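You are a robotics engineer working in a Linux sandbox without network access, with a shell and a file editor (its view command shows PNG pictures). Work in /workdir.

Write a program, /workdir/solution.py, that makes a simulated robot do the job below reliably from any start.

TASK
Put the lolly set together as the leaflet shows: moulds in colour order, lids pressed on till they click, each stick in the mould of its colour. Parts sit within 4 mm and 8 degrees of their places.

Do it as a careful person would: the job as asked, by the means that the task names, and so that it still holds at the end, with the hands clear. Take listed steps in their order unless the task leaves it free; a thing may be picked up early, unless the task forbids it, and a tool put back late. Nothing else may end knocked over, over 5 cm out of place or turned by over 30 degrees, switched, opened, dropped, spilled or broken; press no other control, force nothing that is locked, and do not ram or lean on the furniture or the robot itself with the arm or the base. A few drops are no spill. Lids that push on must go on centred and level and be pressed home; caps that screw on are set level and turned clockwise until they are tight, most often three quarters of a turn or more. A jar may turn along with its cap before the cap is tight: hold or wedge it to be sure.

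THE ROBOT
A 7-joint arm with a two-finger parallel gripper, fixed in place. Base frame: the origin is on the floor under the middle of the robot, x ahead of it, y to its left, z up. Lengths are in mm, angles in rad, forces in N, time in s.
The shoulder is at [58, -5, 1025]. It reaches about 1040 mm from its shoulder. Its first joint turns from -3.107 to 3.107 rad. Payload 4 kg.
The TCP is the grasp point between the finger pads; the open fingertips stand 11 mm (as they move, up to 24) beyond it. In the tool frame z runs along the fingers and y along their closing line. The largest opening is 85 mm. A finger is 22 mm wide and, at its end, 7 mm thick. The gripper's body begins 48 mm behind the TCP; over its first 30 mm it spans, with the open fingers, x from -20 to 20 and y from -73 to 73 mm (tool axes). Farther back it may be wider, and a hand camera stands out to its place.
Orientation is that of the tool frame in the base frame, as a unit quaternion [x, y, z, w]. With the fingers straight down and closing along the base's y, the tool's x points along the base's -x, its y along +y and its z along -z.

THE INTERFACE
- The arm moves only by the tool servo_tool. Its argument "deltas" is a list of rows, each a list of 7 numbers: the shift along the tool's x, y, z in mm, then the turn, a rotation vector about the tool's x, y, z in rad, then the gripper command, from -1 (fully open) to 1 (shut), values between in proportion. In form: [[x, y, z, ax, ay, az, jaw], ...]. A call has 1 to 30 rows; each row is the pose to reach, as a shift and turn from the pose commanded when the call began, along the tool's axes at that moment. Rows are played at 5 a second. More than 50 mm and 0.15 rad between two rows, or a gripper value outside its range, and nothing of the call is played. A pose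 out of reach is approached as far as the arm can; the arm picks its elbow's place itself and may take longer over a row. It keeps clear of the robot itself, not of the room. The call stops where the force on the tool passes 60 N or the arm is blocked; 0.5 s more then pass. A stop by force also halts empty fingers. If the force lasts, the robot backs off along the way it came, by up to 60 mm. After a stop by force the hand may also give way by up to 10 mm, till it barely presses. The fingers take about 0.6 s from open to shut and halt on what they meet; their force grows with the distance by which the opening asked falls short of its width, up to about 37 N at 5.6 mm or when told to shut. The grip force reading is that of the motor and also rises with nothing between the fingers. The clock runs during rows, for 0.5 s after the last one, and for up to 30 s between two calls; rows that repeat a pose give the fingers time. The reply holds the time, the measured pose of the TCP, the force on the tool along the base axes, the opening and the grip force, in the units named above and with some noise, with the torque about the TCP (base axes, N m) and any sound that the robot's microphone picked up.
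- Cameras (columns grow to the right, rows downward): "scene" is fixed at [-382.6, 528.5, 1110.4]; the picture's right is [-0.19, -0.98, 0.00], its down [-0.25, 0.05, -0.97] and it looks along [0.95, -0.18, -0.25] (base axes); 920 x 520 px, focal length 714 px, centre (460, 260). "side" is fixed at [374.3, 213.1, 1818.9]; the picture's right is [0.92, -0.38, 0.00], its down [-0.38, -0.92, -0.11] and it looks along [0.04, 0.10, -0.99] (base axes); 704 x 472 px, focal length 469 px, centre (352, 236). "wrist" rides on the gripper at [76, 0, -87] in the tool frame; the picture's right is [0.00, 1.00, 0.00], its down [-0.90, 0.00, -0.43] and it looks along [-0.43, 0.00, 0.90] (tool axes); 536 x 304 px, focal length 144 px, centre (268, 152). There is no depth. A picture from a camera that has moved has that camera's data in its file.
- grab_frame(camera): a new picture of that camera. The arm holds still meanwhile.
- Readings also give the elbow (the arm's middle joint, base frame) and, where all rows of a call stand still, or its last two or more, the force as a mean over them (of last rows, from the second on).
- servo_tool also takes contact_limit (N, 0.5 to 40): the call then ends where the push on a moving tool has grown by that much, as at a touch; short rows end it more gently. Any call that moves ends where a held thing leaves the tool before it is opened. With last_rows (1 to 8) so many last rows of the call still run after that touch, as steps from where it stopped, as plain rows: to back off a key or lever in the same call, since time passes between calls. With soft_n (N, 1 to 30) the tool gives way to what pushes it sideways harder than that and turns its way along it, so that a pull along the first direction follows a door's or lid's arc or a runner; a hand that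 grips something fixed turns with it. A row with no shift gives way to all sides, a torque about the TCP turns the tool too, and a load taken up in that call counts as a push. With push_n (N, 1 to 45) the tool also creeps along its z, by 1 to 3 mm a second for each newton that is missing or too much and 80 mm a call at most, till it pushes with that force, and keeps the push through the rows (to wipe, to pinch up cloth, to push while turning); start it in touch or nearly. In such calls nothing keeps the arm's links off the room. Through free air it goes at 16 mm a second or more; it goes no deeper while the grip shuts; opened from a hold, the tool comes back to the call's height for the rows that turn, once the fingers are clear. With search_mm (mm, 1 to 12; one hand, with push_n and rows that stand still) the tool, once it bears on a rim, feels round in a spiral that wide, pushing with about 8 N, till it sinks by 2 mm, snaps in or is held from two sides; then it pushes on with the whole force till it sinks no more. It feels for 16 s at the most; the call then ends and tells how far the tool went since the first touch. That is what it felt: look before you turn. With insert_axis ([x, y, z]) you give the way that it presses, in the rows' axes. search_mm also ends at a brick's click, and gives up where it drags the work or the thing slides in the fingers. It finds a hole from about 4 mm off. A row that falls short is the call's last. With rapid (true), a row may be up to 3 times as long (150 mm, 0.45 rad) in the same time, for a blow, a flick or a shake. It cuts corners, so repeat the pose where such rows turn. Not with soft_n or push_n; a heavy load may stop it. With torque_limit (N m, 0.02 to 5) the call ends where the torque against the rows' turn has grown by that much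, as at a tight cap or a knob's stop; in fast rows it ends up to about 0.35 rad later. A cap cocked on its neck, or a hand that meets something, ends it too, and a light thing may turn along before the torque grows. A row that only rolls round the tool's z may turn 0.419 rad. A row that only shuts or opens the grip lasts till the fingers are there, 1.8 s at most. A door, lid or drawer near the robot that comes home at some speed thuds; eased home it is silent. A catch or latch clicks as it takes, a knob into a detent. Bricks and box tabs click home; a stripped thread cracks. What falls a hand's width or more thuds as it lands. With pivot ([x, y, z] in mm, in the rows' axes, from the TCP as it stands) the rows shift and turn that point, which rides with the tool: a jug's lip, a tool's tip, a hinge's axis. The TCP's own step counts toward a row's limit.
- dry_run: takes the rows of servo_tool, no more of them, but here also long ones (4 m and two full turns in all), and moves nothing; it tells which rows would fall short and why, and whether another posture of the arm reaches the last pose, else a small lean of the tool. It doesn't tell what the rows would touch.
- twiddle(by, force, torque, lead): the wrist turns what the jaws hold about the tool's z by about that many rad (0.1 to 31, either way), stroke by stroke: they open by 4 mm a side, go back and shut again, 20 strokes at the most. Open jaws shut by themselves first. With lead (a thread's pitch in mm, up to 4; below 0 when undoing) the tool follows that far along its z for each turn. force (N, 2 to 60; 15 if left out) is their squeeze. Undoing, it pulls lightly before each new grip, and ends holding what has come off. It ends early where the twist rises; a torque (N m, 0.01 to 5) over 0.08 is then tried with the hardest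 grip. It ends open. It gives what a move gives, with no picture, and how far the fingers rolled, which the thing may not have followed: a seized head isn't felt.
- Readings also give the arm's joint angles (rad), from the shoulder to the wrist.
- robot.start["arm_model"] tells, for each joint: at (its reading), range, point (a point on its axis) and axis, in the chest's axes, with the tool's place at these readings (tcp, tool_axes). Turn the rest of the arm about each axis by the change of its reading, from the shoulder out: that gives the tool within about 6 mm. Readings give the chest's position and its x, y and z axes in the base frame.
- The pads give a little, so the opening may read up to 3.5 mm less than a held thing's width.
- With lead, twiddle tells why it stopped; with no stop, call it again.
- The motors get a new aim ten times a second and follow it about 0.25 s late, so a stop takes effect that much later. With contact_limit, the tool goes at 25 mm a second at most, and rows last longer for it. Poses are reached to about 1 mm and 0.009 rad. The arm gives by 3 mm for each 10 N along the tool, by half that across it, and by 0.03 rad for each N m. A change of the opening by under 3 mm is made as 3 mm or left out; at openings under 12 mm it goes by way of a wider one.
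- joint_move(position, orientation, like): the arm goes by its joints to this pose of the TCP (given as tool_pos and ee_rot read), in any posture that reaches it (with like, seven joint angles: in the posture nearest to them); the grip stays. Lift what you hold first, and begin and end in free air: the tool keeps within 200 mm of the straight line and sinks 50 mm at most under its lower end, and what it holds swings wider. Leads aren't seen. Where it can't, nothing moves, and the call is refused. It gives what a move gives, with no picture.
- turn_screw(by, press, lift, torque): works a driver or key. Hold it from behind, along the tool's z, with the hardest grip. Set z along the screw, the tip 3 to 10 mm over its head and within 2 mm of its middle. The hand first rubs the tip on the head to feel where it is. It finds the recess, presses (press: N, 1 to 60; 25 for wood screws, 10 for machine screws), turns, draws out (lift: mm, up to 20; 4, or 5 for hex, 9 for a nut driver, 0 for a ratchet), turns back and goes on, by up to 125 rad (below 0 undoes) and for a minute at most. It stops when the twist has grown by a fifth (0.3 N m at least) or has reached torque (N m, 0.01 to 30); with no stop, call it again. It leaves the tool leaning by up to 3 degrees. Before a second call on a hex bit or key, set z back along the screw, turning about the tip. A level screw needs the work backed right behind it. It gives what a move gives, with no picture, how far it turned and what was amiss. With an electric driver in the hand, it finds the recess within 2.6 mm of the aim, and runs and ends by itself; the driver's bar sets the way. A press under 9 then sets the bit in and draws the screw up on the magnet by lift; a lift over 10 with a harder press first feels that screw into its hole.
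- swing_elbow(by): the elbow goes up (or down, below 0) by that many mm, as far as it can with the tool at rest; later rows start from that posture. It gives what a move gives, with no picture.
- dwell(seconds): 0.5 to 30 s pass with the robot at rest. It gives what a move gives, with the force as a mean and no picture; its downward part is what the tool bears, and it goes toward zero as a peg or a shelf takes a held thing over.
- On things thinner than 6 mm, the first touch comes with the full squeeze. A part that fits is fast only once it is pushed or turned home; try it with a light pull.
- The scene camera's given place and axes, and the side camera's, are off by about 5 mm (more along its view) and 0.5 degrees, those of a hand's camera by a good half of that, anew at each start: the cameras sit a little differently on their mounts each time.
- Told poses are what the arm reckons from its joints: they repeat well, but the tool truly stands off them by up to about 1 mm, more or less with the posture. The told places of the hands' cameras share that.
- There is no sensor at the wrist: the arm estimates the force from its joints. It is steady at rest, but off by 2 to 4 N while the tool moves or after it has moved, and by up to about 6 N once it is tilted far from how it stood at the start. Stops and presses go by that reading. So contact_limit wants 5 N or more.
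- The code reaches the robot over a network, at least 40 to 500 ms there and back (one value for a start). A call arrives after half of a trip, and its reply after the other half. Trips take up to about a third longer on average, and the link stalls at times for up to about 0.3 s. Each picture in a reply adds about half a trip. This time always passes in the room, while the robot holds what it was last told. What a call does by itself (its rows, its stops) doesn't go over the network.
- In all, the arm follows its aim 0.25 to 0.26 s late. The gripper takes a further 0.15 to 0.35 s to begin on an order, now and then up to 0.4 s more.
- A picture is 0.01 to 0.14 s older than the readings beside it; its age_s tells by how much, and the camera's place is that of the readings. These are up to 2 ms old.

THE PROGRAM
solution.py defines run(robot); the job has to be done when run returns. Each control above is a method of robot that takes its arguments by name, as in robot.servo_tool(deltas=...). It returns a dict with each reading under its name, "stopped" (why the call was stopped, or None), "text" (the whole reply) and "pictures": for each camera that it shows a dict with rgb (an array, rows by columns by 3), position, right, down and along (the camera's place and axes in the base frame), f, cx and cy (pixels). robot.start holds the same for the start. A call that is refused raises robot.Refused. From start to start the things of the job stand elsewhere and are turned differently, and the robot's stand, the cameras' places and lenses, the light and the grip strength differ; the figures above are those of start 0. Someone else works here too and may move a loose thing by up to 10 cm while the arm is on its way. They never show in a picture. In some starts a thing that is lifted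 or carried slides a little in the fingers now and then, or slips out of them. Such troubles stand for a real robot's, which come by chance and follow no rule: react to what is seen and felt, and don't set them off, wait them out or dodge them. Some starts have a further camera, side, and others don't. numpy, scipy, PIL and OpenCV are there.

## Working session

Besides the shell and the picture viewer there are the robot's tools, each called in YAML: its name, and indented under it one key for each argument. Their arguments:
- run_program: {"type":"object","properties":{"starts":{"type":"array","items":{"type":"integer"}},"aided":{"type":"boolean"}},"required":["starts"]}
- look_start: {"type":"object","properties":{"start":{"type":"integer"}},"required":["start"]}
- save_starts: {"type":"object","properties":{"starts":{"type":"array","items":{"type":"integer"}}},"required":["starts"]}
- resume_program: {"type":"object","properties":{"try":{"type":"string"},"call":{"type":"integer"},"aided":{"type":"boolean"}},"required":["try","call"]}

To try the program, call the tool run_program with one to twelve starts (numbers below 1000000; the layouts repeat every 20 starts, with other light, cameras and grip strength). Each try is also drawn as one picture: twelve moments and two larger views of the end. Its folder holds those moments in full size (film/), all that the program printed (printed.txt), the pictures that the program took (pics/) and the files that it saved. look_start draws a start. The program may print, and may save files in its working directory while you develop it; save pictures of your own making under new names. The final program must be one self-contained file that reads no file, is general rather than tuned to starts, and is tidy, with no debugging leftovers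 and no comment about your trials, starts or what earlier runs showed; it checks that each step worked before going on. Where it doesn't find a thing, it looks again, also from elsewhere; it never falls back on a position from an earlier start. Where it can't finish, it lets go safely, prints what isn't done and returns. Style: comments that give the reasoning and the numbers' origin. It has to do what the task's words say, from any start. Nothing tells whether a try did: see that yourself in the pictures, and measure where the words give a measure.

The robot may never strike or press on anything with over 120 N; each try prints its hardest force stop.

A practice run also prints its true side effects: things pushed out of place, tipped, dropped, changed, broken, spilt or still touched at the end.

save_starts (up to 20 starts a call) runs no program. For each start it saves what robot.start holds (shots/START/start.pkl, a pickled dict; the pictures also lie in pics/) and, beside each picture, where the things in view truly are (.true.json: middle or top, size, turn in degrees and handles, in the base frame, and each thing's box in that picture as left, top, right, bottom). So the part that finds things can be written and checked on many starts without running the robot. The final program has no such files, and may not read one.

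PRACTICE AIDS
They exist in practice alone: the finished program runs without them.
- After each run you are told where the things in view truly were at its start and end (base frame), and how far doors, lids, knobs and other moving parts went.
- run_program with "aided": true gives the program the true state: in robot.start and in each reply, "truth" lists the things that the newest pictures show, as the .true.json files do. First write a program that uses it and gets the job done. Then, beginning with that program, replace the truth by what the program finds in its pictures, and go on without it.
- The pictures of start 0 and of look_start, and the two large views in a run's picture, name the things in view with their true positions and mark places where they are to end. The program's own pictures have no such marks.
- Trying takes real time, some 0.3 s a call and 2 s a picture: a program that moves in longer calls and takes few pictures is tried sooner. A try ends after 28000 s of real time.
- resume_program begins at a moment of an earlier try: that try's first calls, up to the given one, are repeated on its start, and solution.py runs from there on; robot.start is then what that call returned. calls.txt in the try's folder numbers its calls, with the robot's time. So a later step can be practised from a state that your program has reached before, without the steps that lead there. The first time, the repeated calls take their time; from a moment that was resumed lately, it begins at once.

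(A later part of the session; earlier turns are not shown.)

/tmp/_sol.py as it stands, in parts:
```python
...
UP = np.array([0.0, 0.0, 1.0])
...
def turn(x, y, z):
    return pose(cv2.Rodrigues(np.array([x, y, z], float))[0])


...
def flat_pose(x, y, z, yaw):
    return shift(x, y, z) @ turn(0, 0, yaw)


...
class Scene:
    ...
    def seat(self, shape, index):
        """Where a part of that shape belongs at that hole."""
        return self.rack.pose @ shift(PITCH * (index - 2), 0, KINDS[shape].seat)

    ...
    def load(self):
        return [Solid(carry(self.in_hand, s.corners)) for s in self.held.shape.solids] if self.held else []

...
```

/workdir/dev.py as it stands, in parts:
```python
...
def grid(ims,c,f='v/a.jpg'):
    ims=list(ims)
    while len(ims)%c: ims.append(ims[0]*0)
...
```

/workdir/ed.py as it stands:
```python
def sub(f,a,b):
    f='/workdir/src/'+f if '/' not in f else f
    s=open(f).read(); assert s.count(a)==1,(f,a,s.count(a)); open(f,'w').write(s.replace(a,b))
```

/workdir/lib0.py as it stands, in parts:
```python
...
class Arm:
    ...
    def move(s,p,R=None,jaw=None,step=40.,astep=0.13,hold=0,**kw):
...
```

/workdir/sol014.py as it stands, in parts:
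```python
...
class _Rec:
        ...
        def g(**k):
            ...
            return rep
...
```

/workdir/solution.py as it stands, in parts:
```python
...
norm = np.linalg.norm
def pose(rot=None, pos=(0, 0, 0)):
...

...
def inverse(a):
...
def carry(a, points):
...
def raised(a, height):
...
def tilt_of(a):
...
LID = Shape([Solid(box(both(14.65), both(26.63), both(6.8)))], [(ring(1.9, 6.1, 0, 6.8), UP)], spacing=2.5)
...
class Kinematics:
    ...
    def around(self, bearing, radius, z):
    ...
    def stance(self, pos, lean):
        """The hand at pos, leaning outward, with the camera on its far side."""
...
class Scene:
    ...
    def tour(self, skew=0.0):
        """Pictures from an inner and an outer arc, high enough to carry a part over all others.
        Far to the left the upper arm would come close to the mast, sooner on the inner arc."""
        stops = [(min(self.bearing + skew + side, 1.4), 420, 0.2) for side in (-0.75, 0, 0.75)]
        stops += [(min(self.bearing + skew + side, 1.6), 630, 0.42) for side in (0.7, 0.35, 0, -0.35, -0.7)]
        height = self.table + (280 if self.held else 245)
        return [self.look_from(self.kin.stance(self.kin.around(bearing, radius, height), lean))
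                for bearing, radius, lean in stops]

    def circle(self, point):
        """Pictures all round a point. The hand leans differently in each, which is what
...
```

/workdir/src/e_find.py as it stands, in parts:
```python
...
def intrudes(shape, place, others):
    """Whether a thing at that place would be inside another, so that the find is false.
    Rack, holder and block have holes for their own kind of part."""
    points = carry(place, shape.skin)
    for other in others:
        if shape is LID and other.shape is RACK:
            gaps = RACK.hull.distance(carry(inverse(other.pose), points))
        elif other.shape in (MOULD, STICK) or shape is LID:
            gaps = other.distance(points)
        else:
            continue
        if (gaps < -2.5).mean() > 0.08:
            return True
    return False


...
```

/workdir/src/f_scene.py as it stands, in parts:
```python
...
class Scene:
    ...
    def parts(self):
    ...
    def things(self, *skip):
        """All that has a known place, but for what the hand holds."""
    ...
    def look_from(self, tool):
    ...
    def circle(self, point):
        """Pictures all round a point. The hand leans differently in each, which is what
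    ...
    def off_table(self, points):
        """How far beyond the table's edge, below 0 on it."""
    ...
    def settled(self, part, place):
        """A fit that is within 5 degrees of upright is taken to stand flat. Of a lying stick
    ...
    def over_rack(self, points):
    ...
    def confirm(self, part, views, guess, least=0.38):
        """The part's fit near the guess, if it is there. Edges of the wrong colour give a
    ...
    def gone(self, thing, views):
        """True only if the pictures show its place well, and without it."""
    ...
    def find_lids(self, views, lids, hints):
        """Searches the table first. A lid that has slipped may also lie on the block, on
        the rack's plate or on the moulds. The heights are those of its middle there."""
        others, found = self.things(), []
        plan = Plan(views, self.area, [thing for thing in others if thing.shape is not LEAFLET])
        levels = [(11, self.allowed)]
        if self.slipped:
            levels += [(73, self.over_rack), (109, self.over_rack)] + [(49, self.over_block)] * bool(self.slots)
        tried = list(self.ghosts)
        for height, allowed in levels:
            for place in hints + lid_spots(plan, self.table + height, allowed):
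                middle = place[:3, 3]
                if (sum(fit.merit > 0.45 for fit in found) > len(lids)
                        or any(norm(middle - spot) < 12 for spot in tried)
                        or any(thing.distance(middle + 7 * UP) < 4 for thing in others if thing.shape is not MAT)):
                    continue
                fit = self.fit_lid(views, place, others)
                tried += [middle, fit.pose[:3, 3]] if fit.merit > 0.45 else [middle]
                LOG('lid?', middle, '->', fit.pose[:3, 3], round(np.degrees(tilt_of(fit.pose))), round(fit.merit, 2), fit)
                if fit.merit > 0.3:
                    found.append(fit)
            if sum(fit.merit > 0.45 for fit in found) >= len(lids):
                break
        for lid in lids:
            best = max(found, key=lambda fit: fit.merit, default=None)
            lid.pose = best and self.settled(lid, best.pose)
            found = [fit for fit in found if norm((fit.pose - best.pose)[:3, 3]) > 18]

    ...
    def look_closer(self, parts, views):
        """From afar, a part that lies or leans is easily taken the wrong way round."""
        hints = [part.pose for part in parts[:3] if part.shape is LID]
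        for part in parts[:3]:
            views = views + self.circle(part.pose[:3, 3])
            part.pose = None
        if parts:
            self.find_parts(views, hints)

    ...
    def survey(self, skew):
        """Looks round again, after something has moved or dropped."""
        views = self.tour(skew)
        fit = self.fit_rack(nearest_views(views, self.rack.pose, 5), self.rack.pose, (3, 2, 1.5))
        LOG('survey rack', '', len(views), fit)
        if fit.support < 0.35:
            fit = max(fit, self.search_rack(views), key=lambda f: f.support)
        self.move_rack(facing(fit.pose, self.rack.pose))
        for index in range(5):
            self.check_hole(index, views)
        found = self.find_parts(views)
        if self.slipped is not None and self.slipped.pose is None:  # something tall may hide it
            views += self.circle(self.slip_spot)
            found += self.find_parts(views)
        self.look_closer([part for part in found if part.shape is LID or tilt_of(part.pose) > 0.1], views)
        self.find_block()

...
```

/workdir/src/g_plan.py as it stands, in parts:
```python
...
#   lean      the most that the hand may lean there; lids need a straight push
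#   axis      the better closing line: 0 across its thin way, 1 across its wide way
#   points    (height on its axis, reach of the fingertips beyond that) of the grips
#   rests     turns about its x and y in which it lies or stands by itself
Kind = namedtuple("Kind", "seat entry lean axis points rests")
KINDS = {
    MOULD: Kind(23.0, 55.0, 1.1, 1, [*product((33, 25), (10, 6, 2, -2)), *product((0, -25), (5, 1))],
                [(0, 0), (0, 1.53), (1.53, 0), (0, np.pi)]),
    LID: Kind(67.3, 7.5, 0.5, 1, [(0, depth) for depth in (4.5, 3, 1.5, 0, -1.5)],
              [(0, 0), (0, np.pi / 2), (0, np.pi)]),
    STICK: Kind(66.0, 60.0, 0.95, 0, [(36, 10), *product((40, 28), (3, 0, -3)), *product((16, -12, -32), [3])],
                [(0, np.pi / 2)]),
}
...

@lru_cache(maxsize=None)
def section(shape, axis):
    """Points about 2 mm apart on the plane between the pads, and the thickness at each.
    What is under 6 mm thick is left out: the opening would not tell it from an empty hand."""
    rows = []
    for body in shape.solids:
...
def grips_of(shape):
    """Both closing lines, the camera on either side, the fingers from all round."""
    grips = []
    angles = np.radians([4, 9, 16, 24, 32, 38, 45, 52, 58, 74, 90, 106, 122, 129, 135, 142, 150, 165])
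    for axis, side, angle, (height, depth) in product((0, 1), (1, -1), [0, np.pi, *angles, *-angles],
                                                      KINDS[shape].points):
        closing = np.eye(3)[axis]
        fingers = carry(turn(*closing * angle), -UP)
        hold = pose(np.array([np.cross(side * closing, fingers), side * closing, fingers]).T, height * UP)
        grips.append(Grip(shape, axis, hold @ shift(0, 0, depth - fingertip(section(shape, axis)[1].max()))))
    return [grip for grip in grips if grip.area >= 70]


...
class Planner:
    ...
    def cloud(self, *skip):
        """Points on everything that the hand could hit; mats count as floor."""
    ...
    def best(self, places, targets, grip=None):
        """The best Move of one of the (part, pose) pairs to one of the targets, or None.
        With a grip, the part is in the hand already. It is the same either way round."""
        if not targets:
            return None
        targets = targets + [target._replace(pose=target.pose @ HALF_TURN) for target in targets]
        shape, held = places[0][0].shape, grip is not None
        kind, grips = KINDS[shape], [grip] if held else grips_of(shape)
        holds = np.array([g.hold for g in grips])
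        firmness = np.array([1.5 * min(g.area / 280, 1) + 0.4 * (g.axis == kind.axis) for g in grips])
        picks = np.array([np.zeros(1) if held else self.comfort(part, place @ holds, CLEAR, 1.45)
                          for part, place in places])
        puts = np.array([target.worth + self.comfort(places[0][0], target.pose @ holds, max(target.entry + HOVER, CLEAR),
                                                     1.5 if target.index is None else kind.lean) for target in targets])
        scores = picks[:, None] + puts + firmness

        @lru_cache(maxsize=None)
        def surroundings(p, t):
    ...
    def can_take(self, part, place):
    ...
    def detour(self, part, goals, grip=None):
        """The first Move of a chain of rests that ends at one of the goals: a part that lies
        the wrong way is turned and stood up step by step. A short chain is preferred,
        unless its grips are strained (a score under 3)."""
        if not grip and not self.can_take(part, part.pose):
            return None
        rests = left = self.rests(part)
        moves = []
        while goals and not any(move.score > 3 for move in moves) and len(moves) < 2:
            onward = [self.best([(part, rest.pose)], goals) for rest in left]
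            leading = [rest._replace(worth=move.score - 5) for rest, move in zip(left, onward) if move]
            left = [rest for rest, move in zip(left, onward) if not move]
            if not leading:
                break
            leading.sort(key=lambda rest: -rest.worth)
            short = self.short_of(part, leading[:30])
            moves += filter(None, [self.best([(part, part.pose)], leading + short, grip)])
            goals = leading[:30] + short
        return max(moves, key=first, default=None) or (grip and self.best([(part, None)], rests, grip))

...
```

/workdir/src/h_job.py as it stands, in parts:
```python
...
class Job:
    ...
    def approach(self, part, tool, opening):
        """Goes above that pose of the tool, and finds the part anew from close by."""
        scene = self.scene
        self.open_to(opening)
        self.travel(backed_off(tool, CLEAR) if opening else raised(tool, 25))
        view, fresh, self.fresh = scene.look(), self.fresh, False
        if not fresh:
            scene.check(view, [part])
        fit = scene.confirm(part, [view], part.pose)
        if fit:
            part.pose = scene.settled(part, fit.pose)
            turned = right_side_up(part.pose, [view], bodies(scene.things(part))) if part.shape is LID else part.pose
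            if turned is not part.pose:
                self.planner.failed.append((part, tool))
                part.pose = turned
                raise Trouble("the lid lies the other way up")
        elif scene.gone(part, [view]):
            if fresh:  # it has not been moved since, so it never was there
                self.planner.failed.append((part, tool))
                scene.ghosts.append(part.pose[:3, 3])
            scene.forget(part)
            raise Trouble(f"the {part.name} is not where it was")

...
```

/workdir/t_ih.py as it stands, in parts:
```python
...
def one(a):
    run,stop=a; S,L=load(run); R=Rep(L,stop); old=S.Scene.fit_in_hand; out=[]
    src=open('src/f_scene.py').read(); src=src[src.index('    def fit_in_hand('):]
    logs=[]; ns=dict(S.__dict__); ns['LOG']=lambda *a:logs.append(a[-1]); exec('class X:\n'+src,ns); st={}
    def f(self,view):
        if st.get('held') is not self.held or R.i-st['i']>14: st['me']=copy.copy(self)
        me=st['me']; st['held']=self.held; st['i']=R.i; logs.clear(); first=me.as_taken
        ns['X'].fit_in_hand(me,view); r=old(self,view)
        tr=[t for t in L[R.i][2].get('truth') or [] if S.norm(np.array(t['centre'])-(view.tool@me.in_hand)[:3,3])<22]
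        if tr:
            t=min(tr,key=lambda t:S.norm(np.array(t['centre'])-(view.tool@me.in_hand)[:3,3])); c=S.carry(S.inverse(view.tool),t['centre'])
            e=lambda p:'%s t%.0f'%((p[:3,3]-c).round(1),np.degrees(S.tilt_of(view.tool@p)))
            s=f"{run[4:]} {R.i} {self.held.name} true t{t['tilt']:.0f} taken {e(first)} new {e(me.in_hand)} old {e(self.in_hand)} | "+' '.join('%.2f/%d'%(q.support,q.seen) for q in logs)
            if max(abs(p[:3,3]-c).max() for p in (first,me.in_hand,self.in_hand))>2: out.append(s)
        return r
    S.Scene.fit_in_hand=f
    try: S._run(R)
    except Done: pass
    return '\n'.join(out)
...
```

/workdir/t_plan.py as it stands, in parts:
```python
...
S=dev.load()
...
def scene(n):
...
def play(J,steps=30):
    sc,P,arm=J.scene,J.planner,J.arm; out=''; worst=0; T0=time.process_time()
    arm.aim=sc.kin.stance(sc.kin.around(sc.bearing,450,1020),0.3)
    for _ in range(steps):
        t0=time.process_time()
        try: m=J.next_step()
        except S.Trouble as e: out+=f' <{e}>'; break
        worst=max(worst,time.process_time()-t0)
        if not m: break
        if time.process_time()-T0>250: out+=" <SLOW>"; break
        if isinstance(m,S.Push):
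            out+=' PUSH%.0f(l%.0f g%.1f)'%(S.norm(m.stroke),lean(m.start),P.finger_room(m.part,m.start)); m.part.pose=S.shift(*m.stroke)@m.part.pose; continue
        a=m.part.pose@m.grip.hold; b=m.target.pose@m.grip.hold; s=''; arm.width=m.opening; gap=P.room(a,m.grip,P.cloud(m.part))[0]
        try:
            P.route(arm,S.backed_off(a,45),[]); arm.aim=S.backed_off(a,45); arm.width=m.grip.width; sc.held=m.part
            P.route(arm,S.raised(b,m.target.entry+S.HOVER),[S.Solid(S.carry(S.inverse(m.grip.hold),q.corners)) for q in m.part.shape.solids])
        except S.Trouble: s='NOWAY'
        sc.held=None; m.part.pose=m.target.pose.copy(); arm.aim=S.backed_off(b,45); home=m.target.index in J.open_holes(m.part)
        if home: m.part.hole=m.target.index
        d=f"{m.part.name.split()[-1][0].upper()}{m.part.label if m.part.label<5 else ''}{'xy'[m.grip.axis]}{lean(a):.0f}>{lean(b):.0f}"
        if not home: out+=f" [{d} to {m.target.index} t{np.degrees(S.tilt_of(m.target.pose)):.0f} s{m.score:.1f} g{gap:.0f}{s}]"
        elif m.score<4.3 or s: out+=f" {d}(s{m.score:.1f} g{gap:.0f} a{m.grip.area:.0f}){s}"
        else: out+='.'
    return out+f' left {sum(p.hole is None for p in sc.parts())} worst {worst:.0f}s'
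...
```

```bash
cd /workdir; cp -r src src_028; cat > t_q.py <<'E'
from ed import sub
sub('g_plan.py','''        the wrong way is turned and stood up step by step. A short chain is preferred,
        unless its grips are strained (a score under 3)."""
        if not grip and not self.can_take(part, part.pose):
            return None
        rests = left = self.rests(part)
        moves = []
        while goals and not any(move.score > 3 for move in moves) and len(moves) < 2:
            onward = [self.best([(part, rest.pose)], goals) for rest in left]
            leading = [rest._replace(worth=move.score - 5) for rest, move in zip(left, onward) if move]''',
'''        the wrong way is turned and stood up step by step. No move scores over 5.9, so at
        6.4 a move a longer chain wins only if the shorter one is strained. Even that is
        weighed only before the first rest, so that the part can't go round in circles."""
        if not grip and not self.can_take(part, part.pose):
            return None
        rests = left = self.rests(part)
        under_way = grip or any(norm((rest.pose - part.pose)[:2, 3]) < 15 for rest in rests)
        moves = []
        while goals and len(moves) < (1 if under_way else 2) and not any(move.score > 1.6 for move in moves):
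            onward = [self.best([(part, rest.pose)], goals) for rest in left]
            leading = [rest._replace(worth=move.score - 6.4) for rest, move in zip(left, onward) if move]''')
sub('g_plan.py','''        @lru_cache(maxsize=None)
        def surroundings(p, t):
            part, place = places[p]
            return np.vstack([self.cloud(part), carry(place if t is None else targets[t].pose, shape.skin)])
''','''        # However far a held part has slid up into the hand, that end of it is not in the way.
        skin = shape.skin[carry(inverse(grip.hold), shape.skin)[:, 2] > -5] if held else shape.skin

        @lru_cache(maxsize=None)
        def surroundings(p, t):
            part, place = places[p]
            return np.vstack([self.cloud(part), carry(place if t is None else targets[t].pose, skin)])
''')
sub('f_scene.py','''        Far to the left the upper arm would come close to the mast, sooner on the inner arc."""
        stops = [(min(self.bearing + skew + side, 1.4), 420, 0.2) for side in (-0.75, 0, 0.75)]
        stops += [(min(self.bearing + skew + side, 1.6), 630, 0.42) for side in (0.7, 0.35, 0, -0.35, -0.7)]
        height = self.table + (280 if self.held else 245)
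        return [self.look_from(self.kin.stance(self.kin.around(bearing, radius, height), lean))
                for bearing, radius, lean in stops]
''','''        Far to the left the upper arm would come close to the mast, sooner on the inner arc.
        A held part may slip, so it is kept well over the table."""
        stops = [(min(self.bearing + skew + side, 1.2), 420, 0.2) for side in (-0.75, 0, 0.75)]
        stops += [(min(self.bearing + skew + side, 1.5), 630, 0.42) for side in (0.7, 0.35, 0, -0.35, -0.7)]
        height = self.table + (280 if self.held else 245)
        tools = [self.kin.stance(self.kin.around(bearing, radius, height), lean) for bearing, radius, lean in stops]
        return [self.look_from(tool) for tool in tools if not self.held or self.off_table(tool[:3, 3]) < -60]
''')
sub('f_scene.py','''        hints = [part.pose for part in parts[:3] if part.shape is LID]
        for part in parts[:3]:
            views = views + self.circle(part.pose[:3, 3])
''','''        hints = [part.pose for part in parts[:3] if part.shape is LID]
        for part in parts[:3]:
            views = views + self.circle(part.pose[:3, 3])
''')
sub('f_scene.py','''        self.look_closer([part for part in found if part.shape is LID or tilt_of(part.pose) > 0.1], views)
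''','''        self.look_closer([part for part in self.things() if part in found
                          and (part.shape is LID or tilt_of(part.pose) > 0.1)], views)
''')
sub('f_scene.py','''                if fit.merit > 0.3:
                    found.append(fit)''','''                if fit.merit > (0.3 if height < 20 else 0.42):  # the rack has many edges that fit by chance
                    found.append(fit)''')
sub('e_find.py','''    Rack, holder and block have holes for their own kind of part."""
    points = carry(place, shape.skin)''','''    Rack, holder and block have holes for their own kind of part. A find's height is the
    least sure thing about it, and gets 2 mm of grace."""
    points = carry(raised(place, 2), shape.skin)''')
sub('h_job.py','''        fit = scene.confirm(part, [view], part.pose)
        if fit:
            part.pose = scene.settled(part, fit.pose)
            loose_lid = part.shape is LID and part.hole is None
''','''        fit = scene.confirm(part, [view], part.pose)
        loose_lid = part.shape is LID and part.hole is None
        if fit:
            part.pose = scene.settled(part, fit.pose)
''')
sub('h_job.py','''        elif scene.gone(part, [view]):
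            if fresh:''','''        elif scene.gone(part, [view]) or (loose_lid and scene.over_rack(part.pose[:3, 3])):  # no blind grip there
            if fresh:''')
E
python t_q.py; cat src/*.py dev_tail.py > solution.py; (timeout 3000 python t_plan.py > plan.txt 2>&1; timeout 3000 python t_drop.py -1 5 8 28 53 > drop3.txt 2>&1) & 
sleep 5; grep -n "trouble\|STRESS" runs/028_start120/log.txt runs/028_start1231/log.txt runs/028_start928/log.txt | cut -c9-130
```

```text
_start120/log.txt:60:63 STRESS drop
_start120/log.txt:61:65 trouble drop
_start120/log.txt:215:214 STRESS drop
_start120/log.txt:216:216 trouble drop
_start120/log.txt:348:330 STRESS drop
_start120/log.txt:349:332 trouble drop
_start120/log.txt:467:424 trouble the lid does not sit as it should
_start120/log.txt:526:460 trouble the lid is not where it was
_start120/log.txt:618:531 trouble the lid can't be taken
_start120/log.txt:641:552 trouble the lid can't be taken
_start120/log.txt:664:573 trouble the lid can't be taken
_start120/log.txt:720:642 STRESS drop
_start120/log.txt:721:644 trouble drop
_start120/log.txt:784:703 trouble the lid does not sit as it should
_start1231/log.txt:64:64 STRESS drop
_start1231/log.txt:65:66 trouble drop
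_start1231/log.txt:312:326 STRESS drop
_start1231/log.txt:313:328 trouble drop
_start1231/log.txt:416:392 STRESS drop
_start1231/log.txt:417:394 trouble drop
_start1231/log.txt:502:448 trouble the lid can't be taken
_start1231/log.txt:526:470 trouble the lid can't be taken
_start1231/log.txt:549:491 trouble the lid can't be taken
_start1231/log.txt:614:574 STRESS drop
_start1231/log.txt:615:576 trouble drop
_start1231/log.txt:667:633 trouble the fingers missed the green stick
_start928/log.txt:88:45 trouble there is no place for the red mould
_start928/log.txt:112:66 trouble there is no place for the red mould
_start928/log.txt:136:87 trouble there is no place for the red mould
_start928/log.txt:160:108 trouble there is no place for the red mould
_start928/log.txt:187:130 trouble there is no place for the red mould
_start928/log.txt:211:151 trouble there is no place for the red mould
_start928/log.txt:216:157 trouble the arm stopped on its way: stopped in row 7: the held thing left the tool; the commande
_start928/log.txt:291:234 STRESS drop
_start928/log.txt:292:236 trouble drop
_start928/log.txt:327:275 trouble the red mould can't be found
_start928/log.txt:352:296 trouble the red mould can't be found
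_start928/log.txt:377:317 trouble the red mould can't be found
_start928/log.txt:477:424 STRESS drop
_start928/log.txt:478:426 trouble drop
_start928/log.txt:701:519 trouble the lid does not sit as it should
_start928/log.txt:762:583 STRESS drop
_start928/log.txt:763:585 trouble drop
_start928/log.txt:851:666 trouble the orange stick can't be found
_start928/log.txt:887:697 trouble the orange stick can't be taken
_start928/log.txt:907:728 trouble the orange stick can't be taken
```

```bash
cd /workdir; sed -n 349,665p runs/028_start120/log.txt | awk '!/lid\?/ || ($0 ~ /sup 0\.[5-9]/)' | grep -v " side \| hand \|confirm .*stick\|gone\| lean " | cut -c1-125 | head -70; cat pic.py
```

```text
332 trouble drop
353 survey rack  8 sup 0.53 seen 630 x [-0.09 -0.14  0.16 -0.   -0.   -0.   -0.    0.   -0.    0.  ]
353 confirm lid 8 sup 0.84 seen 165 x [ 0.21 -0.45 -0.16 -0.   -0.    0.  ]
353 lid? [616.1 244.6 754.8] -> [615.  243.9 754.9] 180 0.61 sup 0.75 seen 184 x [-1.05 -0.69  0.22  0.   -0.   -0.01]
361 elbow [ 0.1  0.6 -0.2  1.6 -0.2  0.7  2.2] [0.4 0.5 0.1]
362 confirm lid 12 sup 0.81 seen 205 x [ 0.31  0.39 -0.11  0.01  0.01 -0.  ]
362 lid? [615.  243.9 754.9] -> [614.8 244.7 757. ] 171 0.64 sup 0.78 seen 180 x [-0.07  0.04  0.09  0.01  0.    0.  ]
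362 lid? [631.1 937.1 746.8] -> [631.7 937.1 746.7] 18 0.13 sup 0.84 seen 7 x [ 0.04 -0.12 -0.35 -0.    0.   -0.  ]
365 confirm lid 1 sup 0.94 seen 79 x [-0.07 -0.55 -1.37 -0.01  0.   -0.  ]
375 insert lid (0, 0) 2.8 [0.5 1.9 2.3] 2.0
378 confirm lid 1 sup 0.93 seen 78 x [ 0.91 -0.81 -0.96 -0.   -0.   -0.01]
383 confirm lid 1 sup 0.74 seen 77 x [-0.04  0.53  0.42  0.01 -0.   -0.  ]
394 elbow [ 0.2  1.1  0.1  0.9  0.3  1.  -1.4] [ 0.3 -0.2  0.3]
398 insert lid (0, 0) -0.8 [2.3 2.7 4.7] 14.0
402 confirm lid 1 sup 0.77 seen 76 x [ 0.02 -0.1  -0.43 -0.02 -0.01  0.  ]
406 confirm lid 1 sup 0.95 seen 77 x [ 0.02 -0.02  0.48  0.    0.   -0.  ]
420 insert lid (0, 0) -1.5 [-2.4 -1.6  3.5] 30.0
424 confirm lid 1 sup 0.23 seen 53 x [ 0.23  0.87 -0.13  0.    0.   -0.02]
424 trouble the lid does not sit as it should
437 elbow [ 1.4  0.5 -0.2  1.4  0.2  0.8 -0.1] [-0.6 -0.5  0.3]
446 survey rack  8 sup 0.53 seen 561 x [-0.14  0.22 -0.19 -0.    0.   -0.    0.    0.    0.   -0.  ]
446 confirm lid 8 sup 0.84 seen 193 x [-0.34 -0.17  0.35  0.    0.    0.  ]
446 confirm lid 8 sup 0.31 seen 178 x [ 0.45  0.43 -1.29  0.01 -0.01 -0.03]
446 lid? [776.1   7.1 746.8] -> [777.7   6.9 746.8] 180 0.65 sup 0.79 seen 180 x [ 1.68 -0.27  0.13 -0.01 -0.01 -0.04]
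446 lid? [681.1 877.1 750.8] -> [682.1 875.1 748.5] 16 0.1 sup 0.70 seen 7 x [-0.07 -0.34 -0.58 -0.   -0.    0.  ]
448 elbow [ 0.4  0.7  0.5  1.4 -0.1  0.8 -2. ] [-0.3 -0.1 -0.1]
455 elbow [-0.3  0.7 -0.4  1.4  0.   0.7  2.1] [ 0.1 -0.3  0.3]
456 confirm lid 12 sup 0.84 seen 193 x [-0.02 -0.    0.02  0.    0.   -0.  ]
456 lid? [777.7   6.9 746.8] -> [777.6   7.6 747.7] 178 0.61 sup 0.74 seen 199 x [-0.06  0.   -0.01 -0.    0.01  0.  ]
456 lid? [681.1 877.1 750.8] -> [682.1 875.1 748.5] 16 0.1 sup 0.70 seen 7 x [-0.07 -0.34 -0.58 -0.   -0.    0.  ]
460 confirm lid 1 sup 0.00 seen 58 x [-0.04 -0.02 -0.    0.   -0.   -0.  ]
460 trouble the lid is not where it was
467 elbow [ 0.4  0.2  0.8  1.9 -0.2  0.9  0.3] [ 0.5  0.1 -0.2]
482 survey rack  8 sup 0.53 seen 604 x [ 0.01 -0.21  0.11  0.   -0.   -0.    0.    0.    0.   -0.  ]
482 confirm lid 8 sup 0.86 seen 159 x [-0.02  0.   -0.2  -0.    0.   -0.  ]
482 lid? [866.1  27.1 746.8] -> [866.7  26.8 747.1] 180 0.6 sup 0.73 seen 185 x [ 0.64 -0.32  0.49 -0.   -0.01 -0.06]
482 lid? [676.1 862.1 750.8] -> [682.1 860.1 748.8] 17 0.1 sup 0.67 seen 7 x [-0.09 -0.18 -0.28  0.   -0.    0.  ]
484 elbow [ 0.4  0.6  0.3  1.4  0.   0.8 -2.1] [-0.1 -0.4 -0.4]
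491 elbow [-0.3  0.7 -0.3  1.4 -0.1  0.7  2.2] [ 0.3 -0.   0.3]
492 confirm lid 12 sup 0.86 seen 159 x [ 0.01  0.   -0.01 -0.    0.   -0.  ]
492 lid? [866.7  26.8 747.1] -> [865.8  26.9 748.2] 179 0.67 sup 0.81 seen 192 x [ 0.01  0.01 -0.03  0.01  0.    0.  ]
492 lid? [676.1 862.1 750.8] -> [682.1 860.1 748.8] 17 0.1 sup 0.67 seen 7 x [-0.09 -0.18 -0.28  0.   -0.    0.  ]
503 rack  1 sup 0.63 seen 105 x [ 0.1  -0.54 -0.21  0.01 -0.   -0.   -0.    0.   -0.    0.  ]
503 base lid 1 sup 0.89 seen 55 x [-0.34  0.54 -0.01 -0.    0.    0.01]
505 insert yellow stick (0, 0) -0.1 [0.4 0.9 4.9] 4.0
514 confirm lid 1 sup 0.97 seen 72 x [-0.46  0.13 -0.65  0.   -0.02 -0.  ]
522 rack  2 sup 0.67 seen 68 x [ 0.14 -0.24 -0.3   0.    0.   -0.   -0.    0.    0.    0.  ]
522 base green mould 2 sup 0.65 seen 101 x [-0.03  0.41  0.16 -0.    0.   -0.01]
524 insert lid (0, 0) -0.4 [ 1.2 -0.7  3.1] 7.0
525 press 14 [1.5 0.7 2.5] -0.9 
527   reply stopped in row 9: the force on the tool changed by as much as was asked; the commanded pose now lies on the row's
527 press 24 [-1.2  0.9  3.7] 0.2 heard: snap
531 confirm lid 1 sup 0.93 seen 91 x [ 0.39  0.35 -0.87 -0.01  0.01  0.  ]
531 trouble the lid can't be taken
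552 survey rack  8 sup 0.52 seen 622 x [ 0.07  0.03 -0.06  0.   -0.   -0.   -0.    0.    0.    0.  ]
552 confirm lid 8 sup 0.73 seen 197 x [ 0.61 -0.23 -1.09 -0.01 -0.01  0.02]
552 trouble the lid can't be taken
573 survey rack  8 sup 0.53 seen 557 x [-0.11  0.09 -0.19 -0.   -0.   -0.    0.    0.    0.   -0.  ]
573 confirm lid 8 sup 0.73 seen 140 x [ 0.47 -0.33 -0.31 -0.   -0.01 -0.  ]
573 trouble the lid can't be taken
594 survey rack  8 sup 0.54 seen 594 x [ 0.   -0.11  0.01 -0.   -0.   -0.    0.   -0.   -0.   -0.  ]
"""pic.py run call[,call..] [scale] : wrist pictures of those calls -> v/a.jpg ; 's' = scene, 'd' = side"""
import sys,pickle,cv2,numpy as np,dev
L=pickle.load(open(f'runs/{sys.argv[1]}/log.pkl','rb')); k=float(sys.argv[3]) if len(sys.argv)>3 else 1.5
ims=[]
for c in sys.argv[2].split(','):
    p=L[0][2]['pictures'][{'s':'scene','d':'side'}[c]] if c in 'sd' else L[int(c)][2]['pictures']['wrist']
    im=cv2.resize(p['rgb'][:,:,::-1],(int(536*k),int(304*k)),interpolation=cv2.INTER_CUBIC); cv2.putText(im,c,(5,20),0,.7,(0,0,255),2); ims.append(im)
dev.grid(ims,min(len(ims),max(1,int(1700/(536*k)))))
```

```bash
cd /workdir; sed -n 417,505p runs/028_start1231/log.txt | awk '!/lid\?/ || ($0 ~ /sup 0\.[5-9]/)' | grep -v " side \| hand \|confirm .*stick\|gone\| lean " | cut -c1-125 | head -20; python - <<'E'
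import pickle
L=pickle.load(open('runs/028_start1231/log.pkl','rb'))
print([(i,[round(x) for x in L[i][2]['tool_pos']]) for i in range(394,450) if L[i][0]=='grab_frame'])
E
```

```text
394 trouble drop
415 survey rack  8 sup 0.50 seen 354 x [-0.11  0.05  0.18  0.   -0.    0.    0.   -0.   -0.    0.  ]
415 confirm lid 8 sup 0.83 seen 157 x [ 0.19  0.16  0.01 -0.   -0.   -0.  ]
415 lid? [465.9 306.3 751.1] -> [464.8 305.3 753.7] 6 0 sup 0.58 seen 43 x [-0.1   0.06  0.16 -0.01 -0.   -0.  ]
415 lid? [415.9 298.8 751.1] -> [413.  307.2 752.8] 164 0 sup 0.62 seen 32 x [-0.06  0.04 -0.05  0.   -0.   -0.  ]
415 lid? [508.4 306.3 751.1] -> [503.2 305.1 753.6] 174 0 sup 0.77 seen 39 x [ 0.01  0.06  0.01 -0.    0.   -0.  ]
415 lid? [363.4 306.3 751.1] -> [366.6 304.2 753.3] 160 0 sup 0.68 seen 30 x [ 0.1   0.01  0.02  0.   -0.   -0.  ]
415 lid? [485.9 383.8 751.1] -> [487.  385.  759.6] 91 0.48 sup 0.61 seen 156 x [ 0.01 -0.02 -0.02 -0.    0.    0.  ]
417 elbow [ 1.2  0.5  0.4  1.7  0.   0.6 -2.1] [-0.1 -0.4 -0.3]
424 elbow [ 0.6  0.5  0.   1.7 -0.4  0.7  2.4] [ 1.   0.1 -0. ]
425 confirm lid 12 sup 0.83 seen 157 x [ 0.01  0.01 -0.01 -0.   -0.    0.  ]
425 lid? [487.  385.  759.6] -> [486.4 384.8 759.8] 90 0.56 sup 0.67 seen 199 x [-0.04  0.04  0.03  0.    0.   -0.  ]
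425 lid? [465.9 303.8 751.1] -> [468.8 302.8 751.1] 17 0 sup 0.90 seen 10 x [ 0.96  0.01  0.04  0.   -0.   -0.  ]
425 lid? [415.9 301.3 751.1] -> [417.2 302.2 746.9] 180 0 sup 0.59 seen 16 x [ 1.35  0.85 -0.    0.   -0.   -0.23]
425 lid? [508.4 303.8 751.1] -> [501.8 302.5 748.2] 4 0 sup 0.88 seen 13 x [-0.03 -0.16  0.14  0.    0.    0.  ]
425 lid? [363.4 303.8 751.1] -> [363.3 302.5 746.9] 180 0 sup 0.56 seen 26 x [-0.02 -1.38  0.02  0.    0.    0.01]
431 confirm lid 1 sup 0.96 seen 70 x [-0.35 -0.2   0.15  0.01 -0.01  0.  ]
438 elbow [ 0.3  0.9  0.4  1.3 -0.3  1.  -1.8] [ 0.1 -0.5 -0.2]
441 rack  2 sup 0.58 seen 207 x [ 0.29  0.33 -0.59 -0.    0.   -0.   -0.    0.    0.    0.  ]
441 base green mould 2 sup 0.79 seen 80 x [ 0.11  0.21  0.11 -0.    0.    0.01]Traceback (most recent call last):
  File "<stdin>", line 3, in <module>
KeyError: 'tool_pos'
```

```bash
cd /workdir; python - <<'E'
import pickle,numpy as np
L=pickle.load(open('runs/028_start1231/log.pkl','rb'))
print([(i,np.round(L[i][2]['pictures']['wrist']['position']).astype(int).tolist()) for i in range(414,427) if L[i][0]=='grab_frame'])
E
python pic.py 028_start1231 418,420,422,425 1.5; cat plan.txt
```

```text
[(415, [724, -17, 1096]), (418, [447, 308, 1015]), (420, [547, 447, 1013]), (422, [556, 436, 1014]), (425, [406, 353, 1014])]
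0:......... [S2x4>4 to 1 t0 s5.2 g8] Ly9>9(s3.9 g5 a212)..... left 0 worst 1s
1:........ Lx9>9(s3.7 g8 a204) Lx4>4(s3.3 g8 a148)..... left 0 worst 1s
```

View /workdir/v/a.jpg

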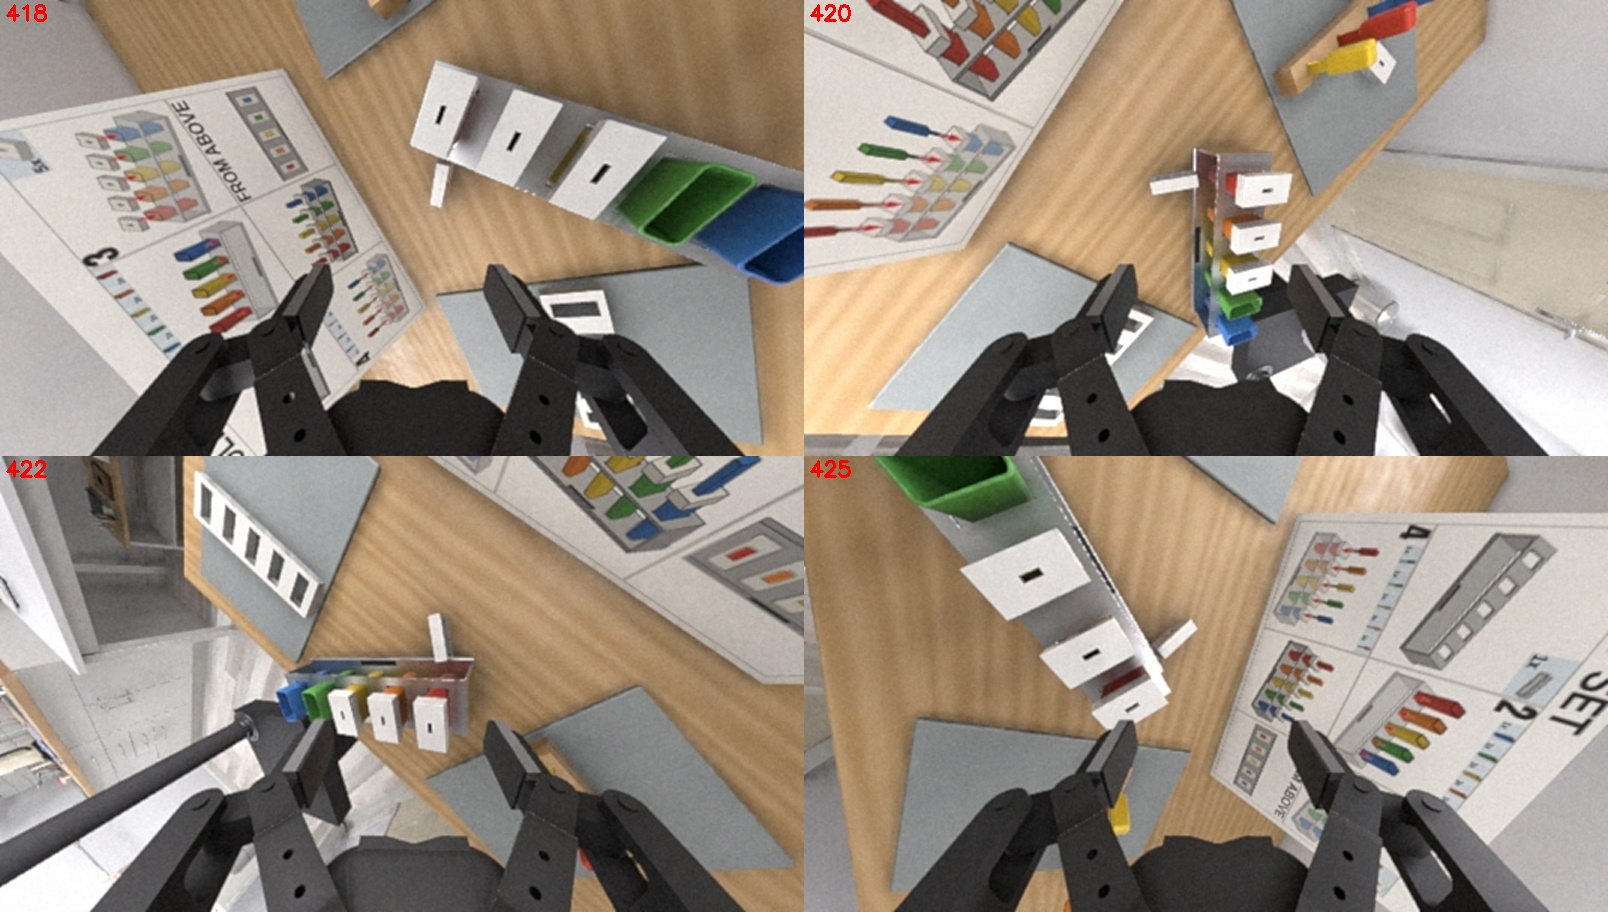

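```bash
cd /workdir; sed -n 763,910p runs/028_start928/log.txt | grep "orange\|trouble" | cut -c1-125 | head -20; python - <<'E'
import pickle,numpy as np
L=pickle.load(open('runs/028_start928/log.pkl','rb'))
print([(i,np.round(L[i][2]['pictures']['wrist']['position']).astype(int).tolist()) for i in range(684,700) if L[i][0]=='grab_frame'])
E
cat plan.txt
```

```text
585 trouble drop
606 confirm orange stick 8 sup 0.16 seen 91 x [-0.59  0.44  0.02 -0.01 -0.    0.  ]
606 confirm orange stick 8 sup 0.20 seen 96 x [-0.28  0.43 -0.09 -0.01 -0.01  0.01]
606 confirm orange stick 8 sup 0.17 seen 104 x [-0.24  0.18 -0.05 -0.01 -0.01  0.  ]
606 confirm orange stick 8 sup 0.16 seen 113 x [ 0.83 -1.13 -0.16  0.    0.01 -0.  ]
606 confirm orange stick 8 sup 0.02 seen 106 x [ 0.39 -0.13  0.05  0.    0.    0.  ]
606 confirm orange stick 8 sup 0.03 seen 135 x [-0.05  0.92  0.44 -0.   -0.   -0.  ]
606 confirm orange stick 8 sup 0.03 seen 132 x [ 1.5  -0.96  0.16  0.01  0.01 -0.  ]
606 confirm orange stick 8 sup 0.04 seen 137 x [ 0.6   0.71  0.52 -0.01  0.    0.  ]
606 confirm orange stick 8 sup 0.04 seen 132 x [ 0.74  0.55  0.74 -0.01  0.   -0.  ]
616 confirm orange stick 12 sup 0.18 seen 68 x [-0.5   0.58  0.15 -0.01 -0.01  0.01]
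616 confirm orange stick 12 sup 0.18 seen 88 x [-0.18  0.33  0.29 -0.01 -0.01  0.01]
616 confirm orange stick 12 sup 0.17 seen 103 x [-0.31  0.38  0.16 -0.01 -0.01  0.  ]
616 confirm orange stick 12 sup 0.16 seen 95 x [ 0.68 -0.96 -0.04  0.01  0.01 -0.  ]
616 confirm orange stick 12 sup 0.02 seen 121 x [-0.54 -0.32 -0.03 -0.   -0.   -0.  ]
616 confirm orange stick 12 sup 0.03 seen 135 x [-0.05  0.92  0.44 -0.   -0.   -0.  ]
616 confirm orange stick 12 sup 0.02 seen 132 x [ 1.23 -1.2   0.27  0.    0.01 -0.  ]
616 confirm orange stick 12 sup 0.04 seen 48 x [ 0.31  1.39  0.18 -0.01  0.    0.  ]
616 confirm orange stick 12 sup 0.04 seen 132 x [ 0.74  0.55  0.74 -0.01  0.   -0.  ]
666 trouble the orange stick can't be found
[(685, [708, 147, 1095]), (687, [719, -84, 1094]), (690, [629, 47, 1014]), (692, [723, 4, 1014]), (694, [701, 175, 1014]), (697, [620, 108, 1014])]
0:......... [S2x4>4 to 1 t0 s5.2 g8] Ly9>9(s3.9 g5 a212)..... left 0 worst 1s
1:........ Lx9>9(s3.7 g8 a204) Lx4>4(s3.3 g8 a148)..... left 0 worst 1s
2:......... Lx9>9(s3.7 g8 a204)..... left 0 worst 1s
3:............... left 0 worst 0s
```

```bash
cd /workdir; python - <<'E'
import pickle,numpy as np,cv2,dev
L=pickle.load(open('runs/028_start928/log.pkl','rb'))
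ims=[]
for c in (685,690,692,694):
    p=L[c][2]['pictures']['wrist']; d=np.array([770,98,755])-p['position']; z=d@p['along']; u=int(p['cx']+p['f']*(d@p['right'])/z); v=int(p['cy']+p['f']*(d@p['down'])/z)
    im=np.pad(p['rgb'][:,:,::-1],((80,80),(80,80),(0,0)))[v+20:v+140,u+10:u+150]
    ims.append(cv2.resize(im,(420,360),interpolation=cv2.INTER_CUBIC))
dev.grid(ims,4)
print([(t['name'],t['centre'],t['tilt']) for t in L[694][2]['truth'] if 'stick' in t['name'] or 'block' in t['name']])
E
```

```text
[('red lolly stick', [714.0, 118.0, 800.0], 1), ('orange lolly stick', [770.0, 98.0, 754.0], 90), ('yellow lolly stick', [525.0, 284.0, 839.0], 0), ('green lolly stick', [543.0, 237.0, 839.0], 0), ('blue lolly stick', [564.0, 189.0, 839.0], 0)]
```

View /workdir/v/a.jpg

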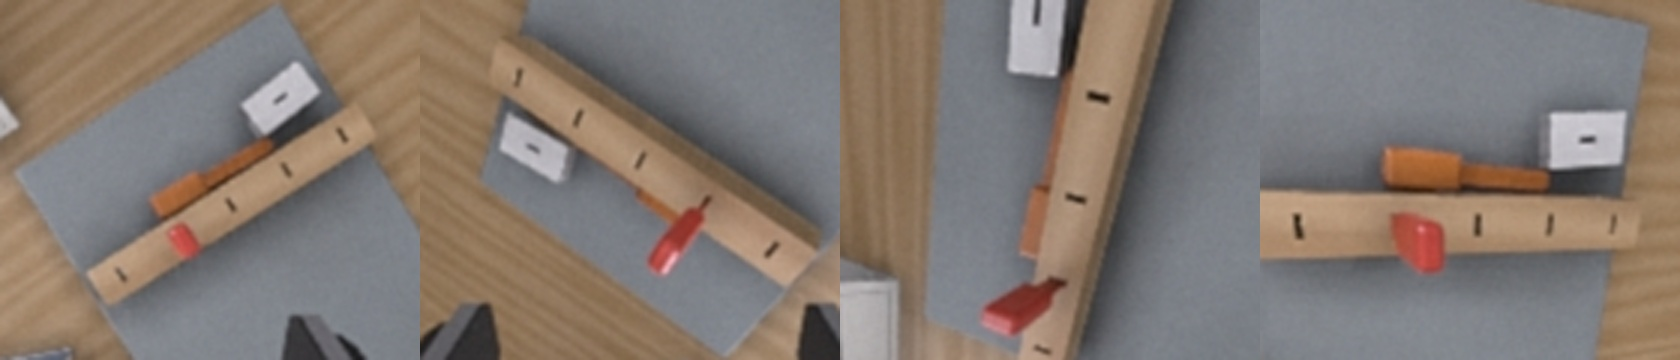

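```bash
cd /workdir; cat > t_q.py <<'E'
from ed import sub
sub('g_plan.py','''#   axis      the better closing line: 0 across its thin way, 1 across its wide way
''','''#   axes      the closing lines, best first: 0 its thin way, 1 its wide way, 2 top to bottom
''')
sub('g_plan.py','"seat entry lean axis points rests"','"seat entry lean axes points rests"')
sub('g_plan.py','Kind(23.0, 55.0, 1.1, 1, ','Kind(23.0, 55.0, 1.1, (1, 0), ')
sub('g_plan.py','Kind(67.3, 7.5, 0.5, 1, ','Kind(67.3, 7.5, 0.5, (1, 0, 2), ')
sub('g_plan.py','''Kind(66.0, 60.0, 0.95, 0, [(36, 10), *product((40, 28), (3, 0, -3)), *product((16, -12, -32), [3])],
''','''Kind(66.0, 60.0, 0.95, (0, 1), [(36, 10), *product((40, 28), (3, 0, -3)), *product((16, -12, -32), [3])],
''')
sub('g_plan.py','''    """Both closing lines, the camera on either side, the fingers from all round."""
    grips = []
''','''    """Each closing line, the camera on either side, the fingers from all round."""
    grips, kind = [], KINDS[shape]
''')
sub('g_plan.py','''    for axis, side, angle, (height, depth) in product((0, 1), (1, -1), [0, np.pi, *angles, *-angles],
                                                      KINDS[shape].points):
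        closing = np.eye(3)[axis]
        fingers = carry(turn(*closing * angle), -UP)
''','''    for axis, side, angle, (height, depth) in product(kind.axes, (1, -1), [0, np.pi, *angles, *-angles], kind.points):
        closing = np.eye(3)[axis]
        fingers = carry(turn(*closing * angle), -UP if axis < 2 else (1, 0, 0))
''')
sub('g_plan.py','(g.axis == kind.axis)','(g.axis == kind.axes[0])')
E
python t_q.py; sed -i "s/{'xy'\[m.grip.axis\]}/{'xyz'[m.grip.axis]}/" t_plan.py; cat dev.py | head -20
cat > t_edge.py <<'E'
import sys,numpy as np
from t_plan import S,scene,play
def one(seed):
    rng=np.random.default_rng(seed); J=scene(seed%20); sc=J.scene; S.LOG=lambda *a:None
    for k in range(5): sc.moulds[k].pose=sc.seat(S.MOULD,k); sc.moulds[k].hole=k
    for k in range(4): sc.lids[k].pose=S.raised(sc.seat(S.LID,k),-1.3); sc.lids[k].hole=k
    side=rng.choice([-1,1]); yaw=rng.uniform(-.5,.5)
    sc.lids[4].pose=sc.rack.pose@S.flat_pose(rng.uniform(-120,120),side*70,-33+14.65,yaw)@S.turn(0,np.pi/2,0)
    return f'{seed} side {side}:'+play(J,4)
for s in sys.argv[1:]: print(one(int(s)),flush=True)
E
timeout 550 python t_edge.py 11 12 13 14; cat plan.txt
```

```text
import pickle,glob,sys,os,time
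def load(*mods):
    src=''.join(open(f'/workdir/src/{m}.py').read() for m in mods) if mods else ''.join(open(f).read() for f in sorted(glob.glob('/workdir/src/*.py')))
    open('/tmp/_sol.py','w').write(src+'\ndef LOG(*a): pass\n'); sys.path.insert(0,'/tmp'); sys.modules.pop('_sol',None); sys.dont_write_bytecode=True
    import _sol; return _sol
def things(shots):
    th={}
    for s in shots:
        for t in s['truth'] or []: th[(t['name'],tuple(t['centre']))]=t
    return list(th.values())
import numpy as np
np.set_printoptions(precision=2,suppress=True,linewidth=200)
import cv2
def views_of(S,shots,M=np.eye(4)):
    g=np.mean([S.white_balance(s['pic']['rgb']) for s in shots[:3]],0)
    E0=S.pose(np.array([[0,-.9028,-.4301],[1,0,0],[0,-.4301,.9028]]),[76.3,0,-86.7])
    vs=[S.View(s['pic'],g,S.pose(S.camera_pose(s['pic'])[:3,:3]@E0[:3,:3].T,s['at'][:3,3]),s['w'],E0@M) for s in shots]
    for v,s in zip(vs,shots): v.raw=s['pic']['rgb']; v.tag=s.get('tag')
    return vs
def tpose(S,t): return S.flat_pose(*t['centre'],np.radians(t['yaw']))
11 side -1: [Lz0>0 to None t90 s1.3 g8] [Ly45>30 to None t15 s2.4 g8].. left 4 worst 38s
12 side 1: [Lz16>16 to None t90 s1.4 g8] [Ly45>45 to None t0 s2.9 g8].. left 4 worst 41s
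13 side 1: [Lz16>16 to None t90 s0.7 g8] [Ly45>45 to None t0 s2.2 g8].. left 4 worst 44s
14 side -1: [Lz0>0 to None t90 s2.1 g8] [Ly58>32 to None t0 s3.1 g8].. left 4 worst 31s
0:......... [S2x4>4 to 1 t0 s5.2 g8] Ly9>9(s3.9 g5 a212)..... left 0 worst 1s
1:........ Lx9>9(s3.7 g8 a204) Lx4>4(s3.3 g8 a148)..... left 0 worst 1s
2:......... Lx9>9(s3.7 g8 a204)..... left 0 worst 1s
3:............... left 0 worst 0s
4:......... [S1x32>32 to 0 t0 s4.6 g8] [S3x16>16 to 2 t0 s4.9 g8] [S4x9>9 to 1 t0 s4.4 g8] Ly24>24(s3.3 g7 a188)..... left 0 worst 1s
5:......... Lx9>9(s3.6 g7 a232)..... left 0 worst 2s
6:.. [M2y9>2 to None t88 s3.0 g8] [M2y43>45 to None t0 s3.9 g8]............. left 0 worst 34s
7:.. [M2y4>2 to None t88 s3.0 g8] [M2y36>52 to None t0 s3.7 g8]............. left 0 worst 39s
8:......... [S1x16>16 to 2 t0 s5.1 g8] [S3x9>9 to 0 t0 s5.4 g8] Ly24>24(s3.0 g5 a188)..... left 0 worst 1s
9:........ Lx4>4(s3.7 g8 a248) Lx4>4(s3.2 g6 a212)..... left 0 worst 2s
10:.. [M2y5>2 to None t88 s2.9 g8] [M2y36>52 to None t0 s3.7 g8]....... [S1x4>4 to 0 t0 s5.6 g8] [S3x0>0 to 2 t0 s5.8 g8]...... left 0 worst 47s
11:............... left 0 worst 0s
12:......... [S1x0>0 to 0 t0 s5.8 g8]...... left 0 worst 0s
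13:......... [S1x16>16 to 2 t0 s5.2 g8] [S3x9>9 to 0 t0 s5.5 g8] [Ly27>45 to None t0 s-0.6 g3] Ly24>24(s3.8 g8 a188)..... left 0 worst 2s
14:........ Ly4>24(s4.2 g8 a224) [S4x4>4 to 2 t0 s5.7 g8] [S3x9>9 to 1 t0 s5.3 g8] [S0x0>0 to 3 t0 s4.3 g8]...... left 0 worst 2s
15:............... left 0 worst 0s
```

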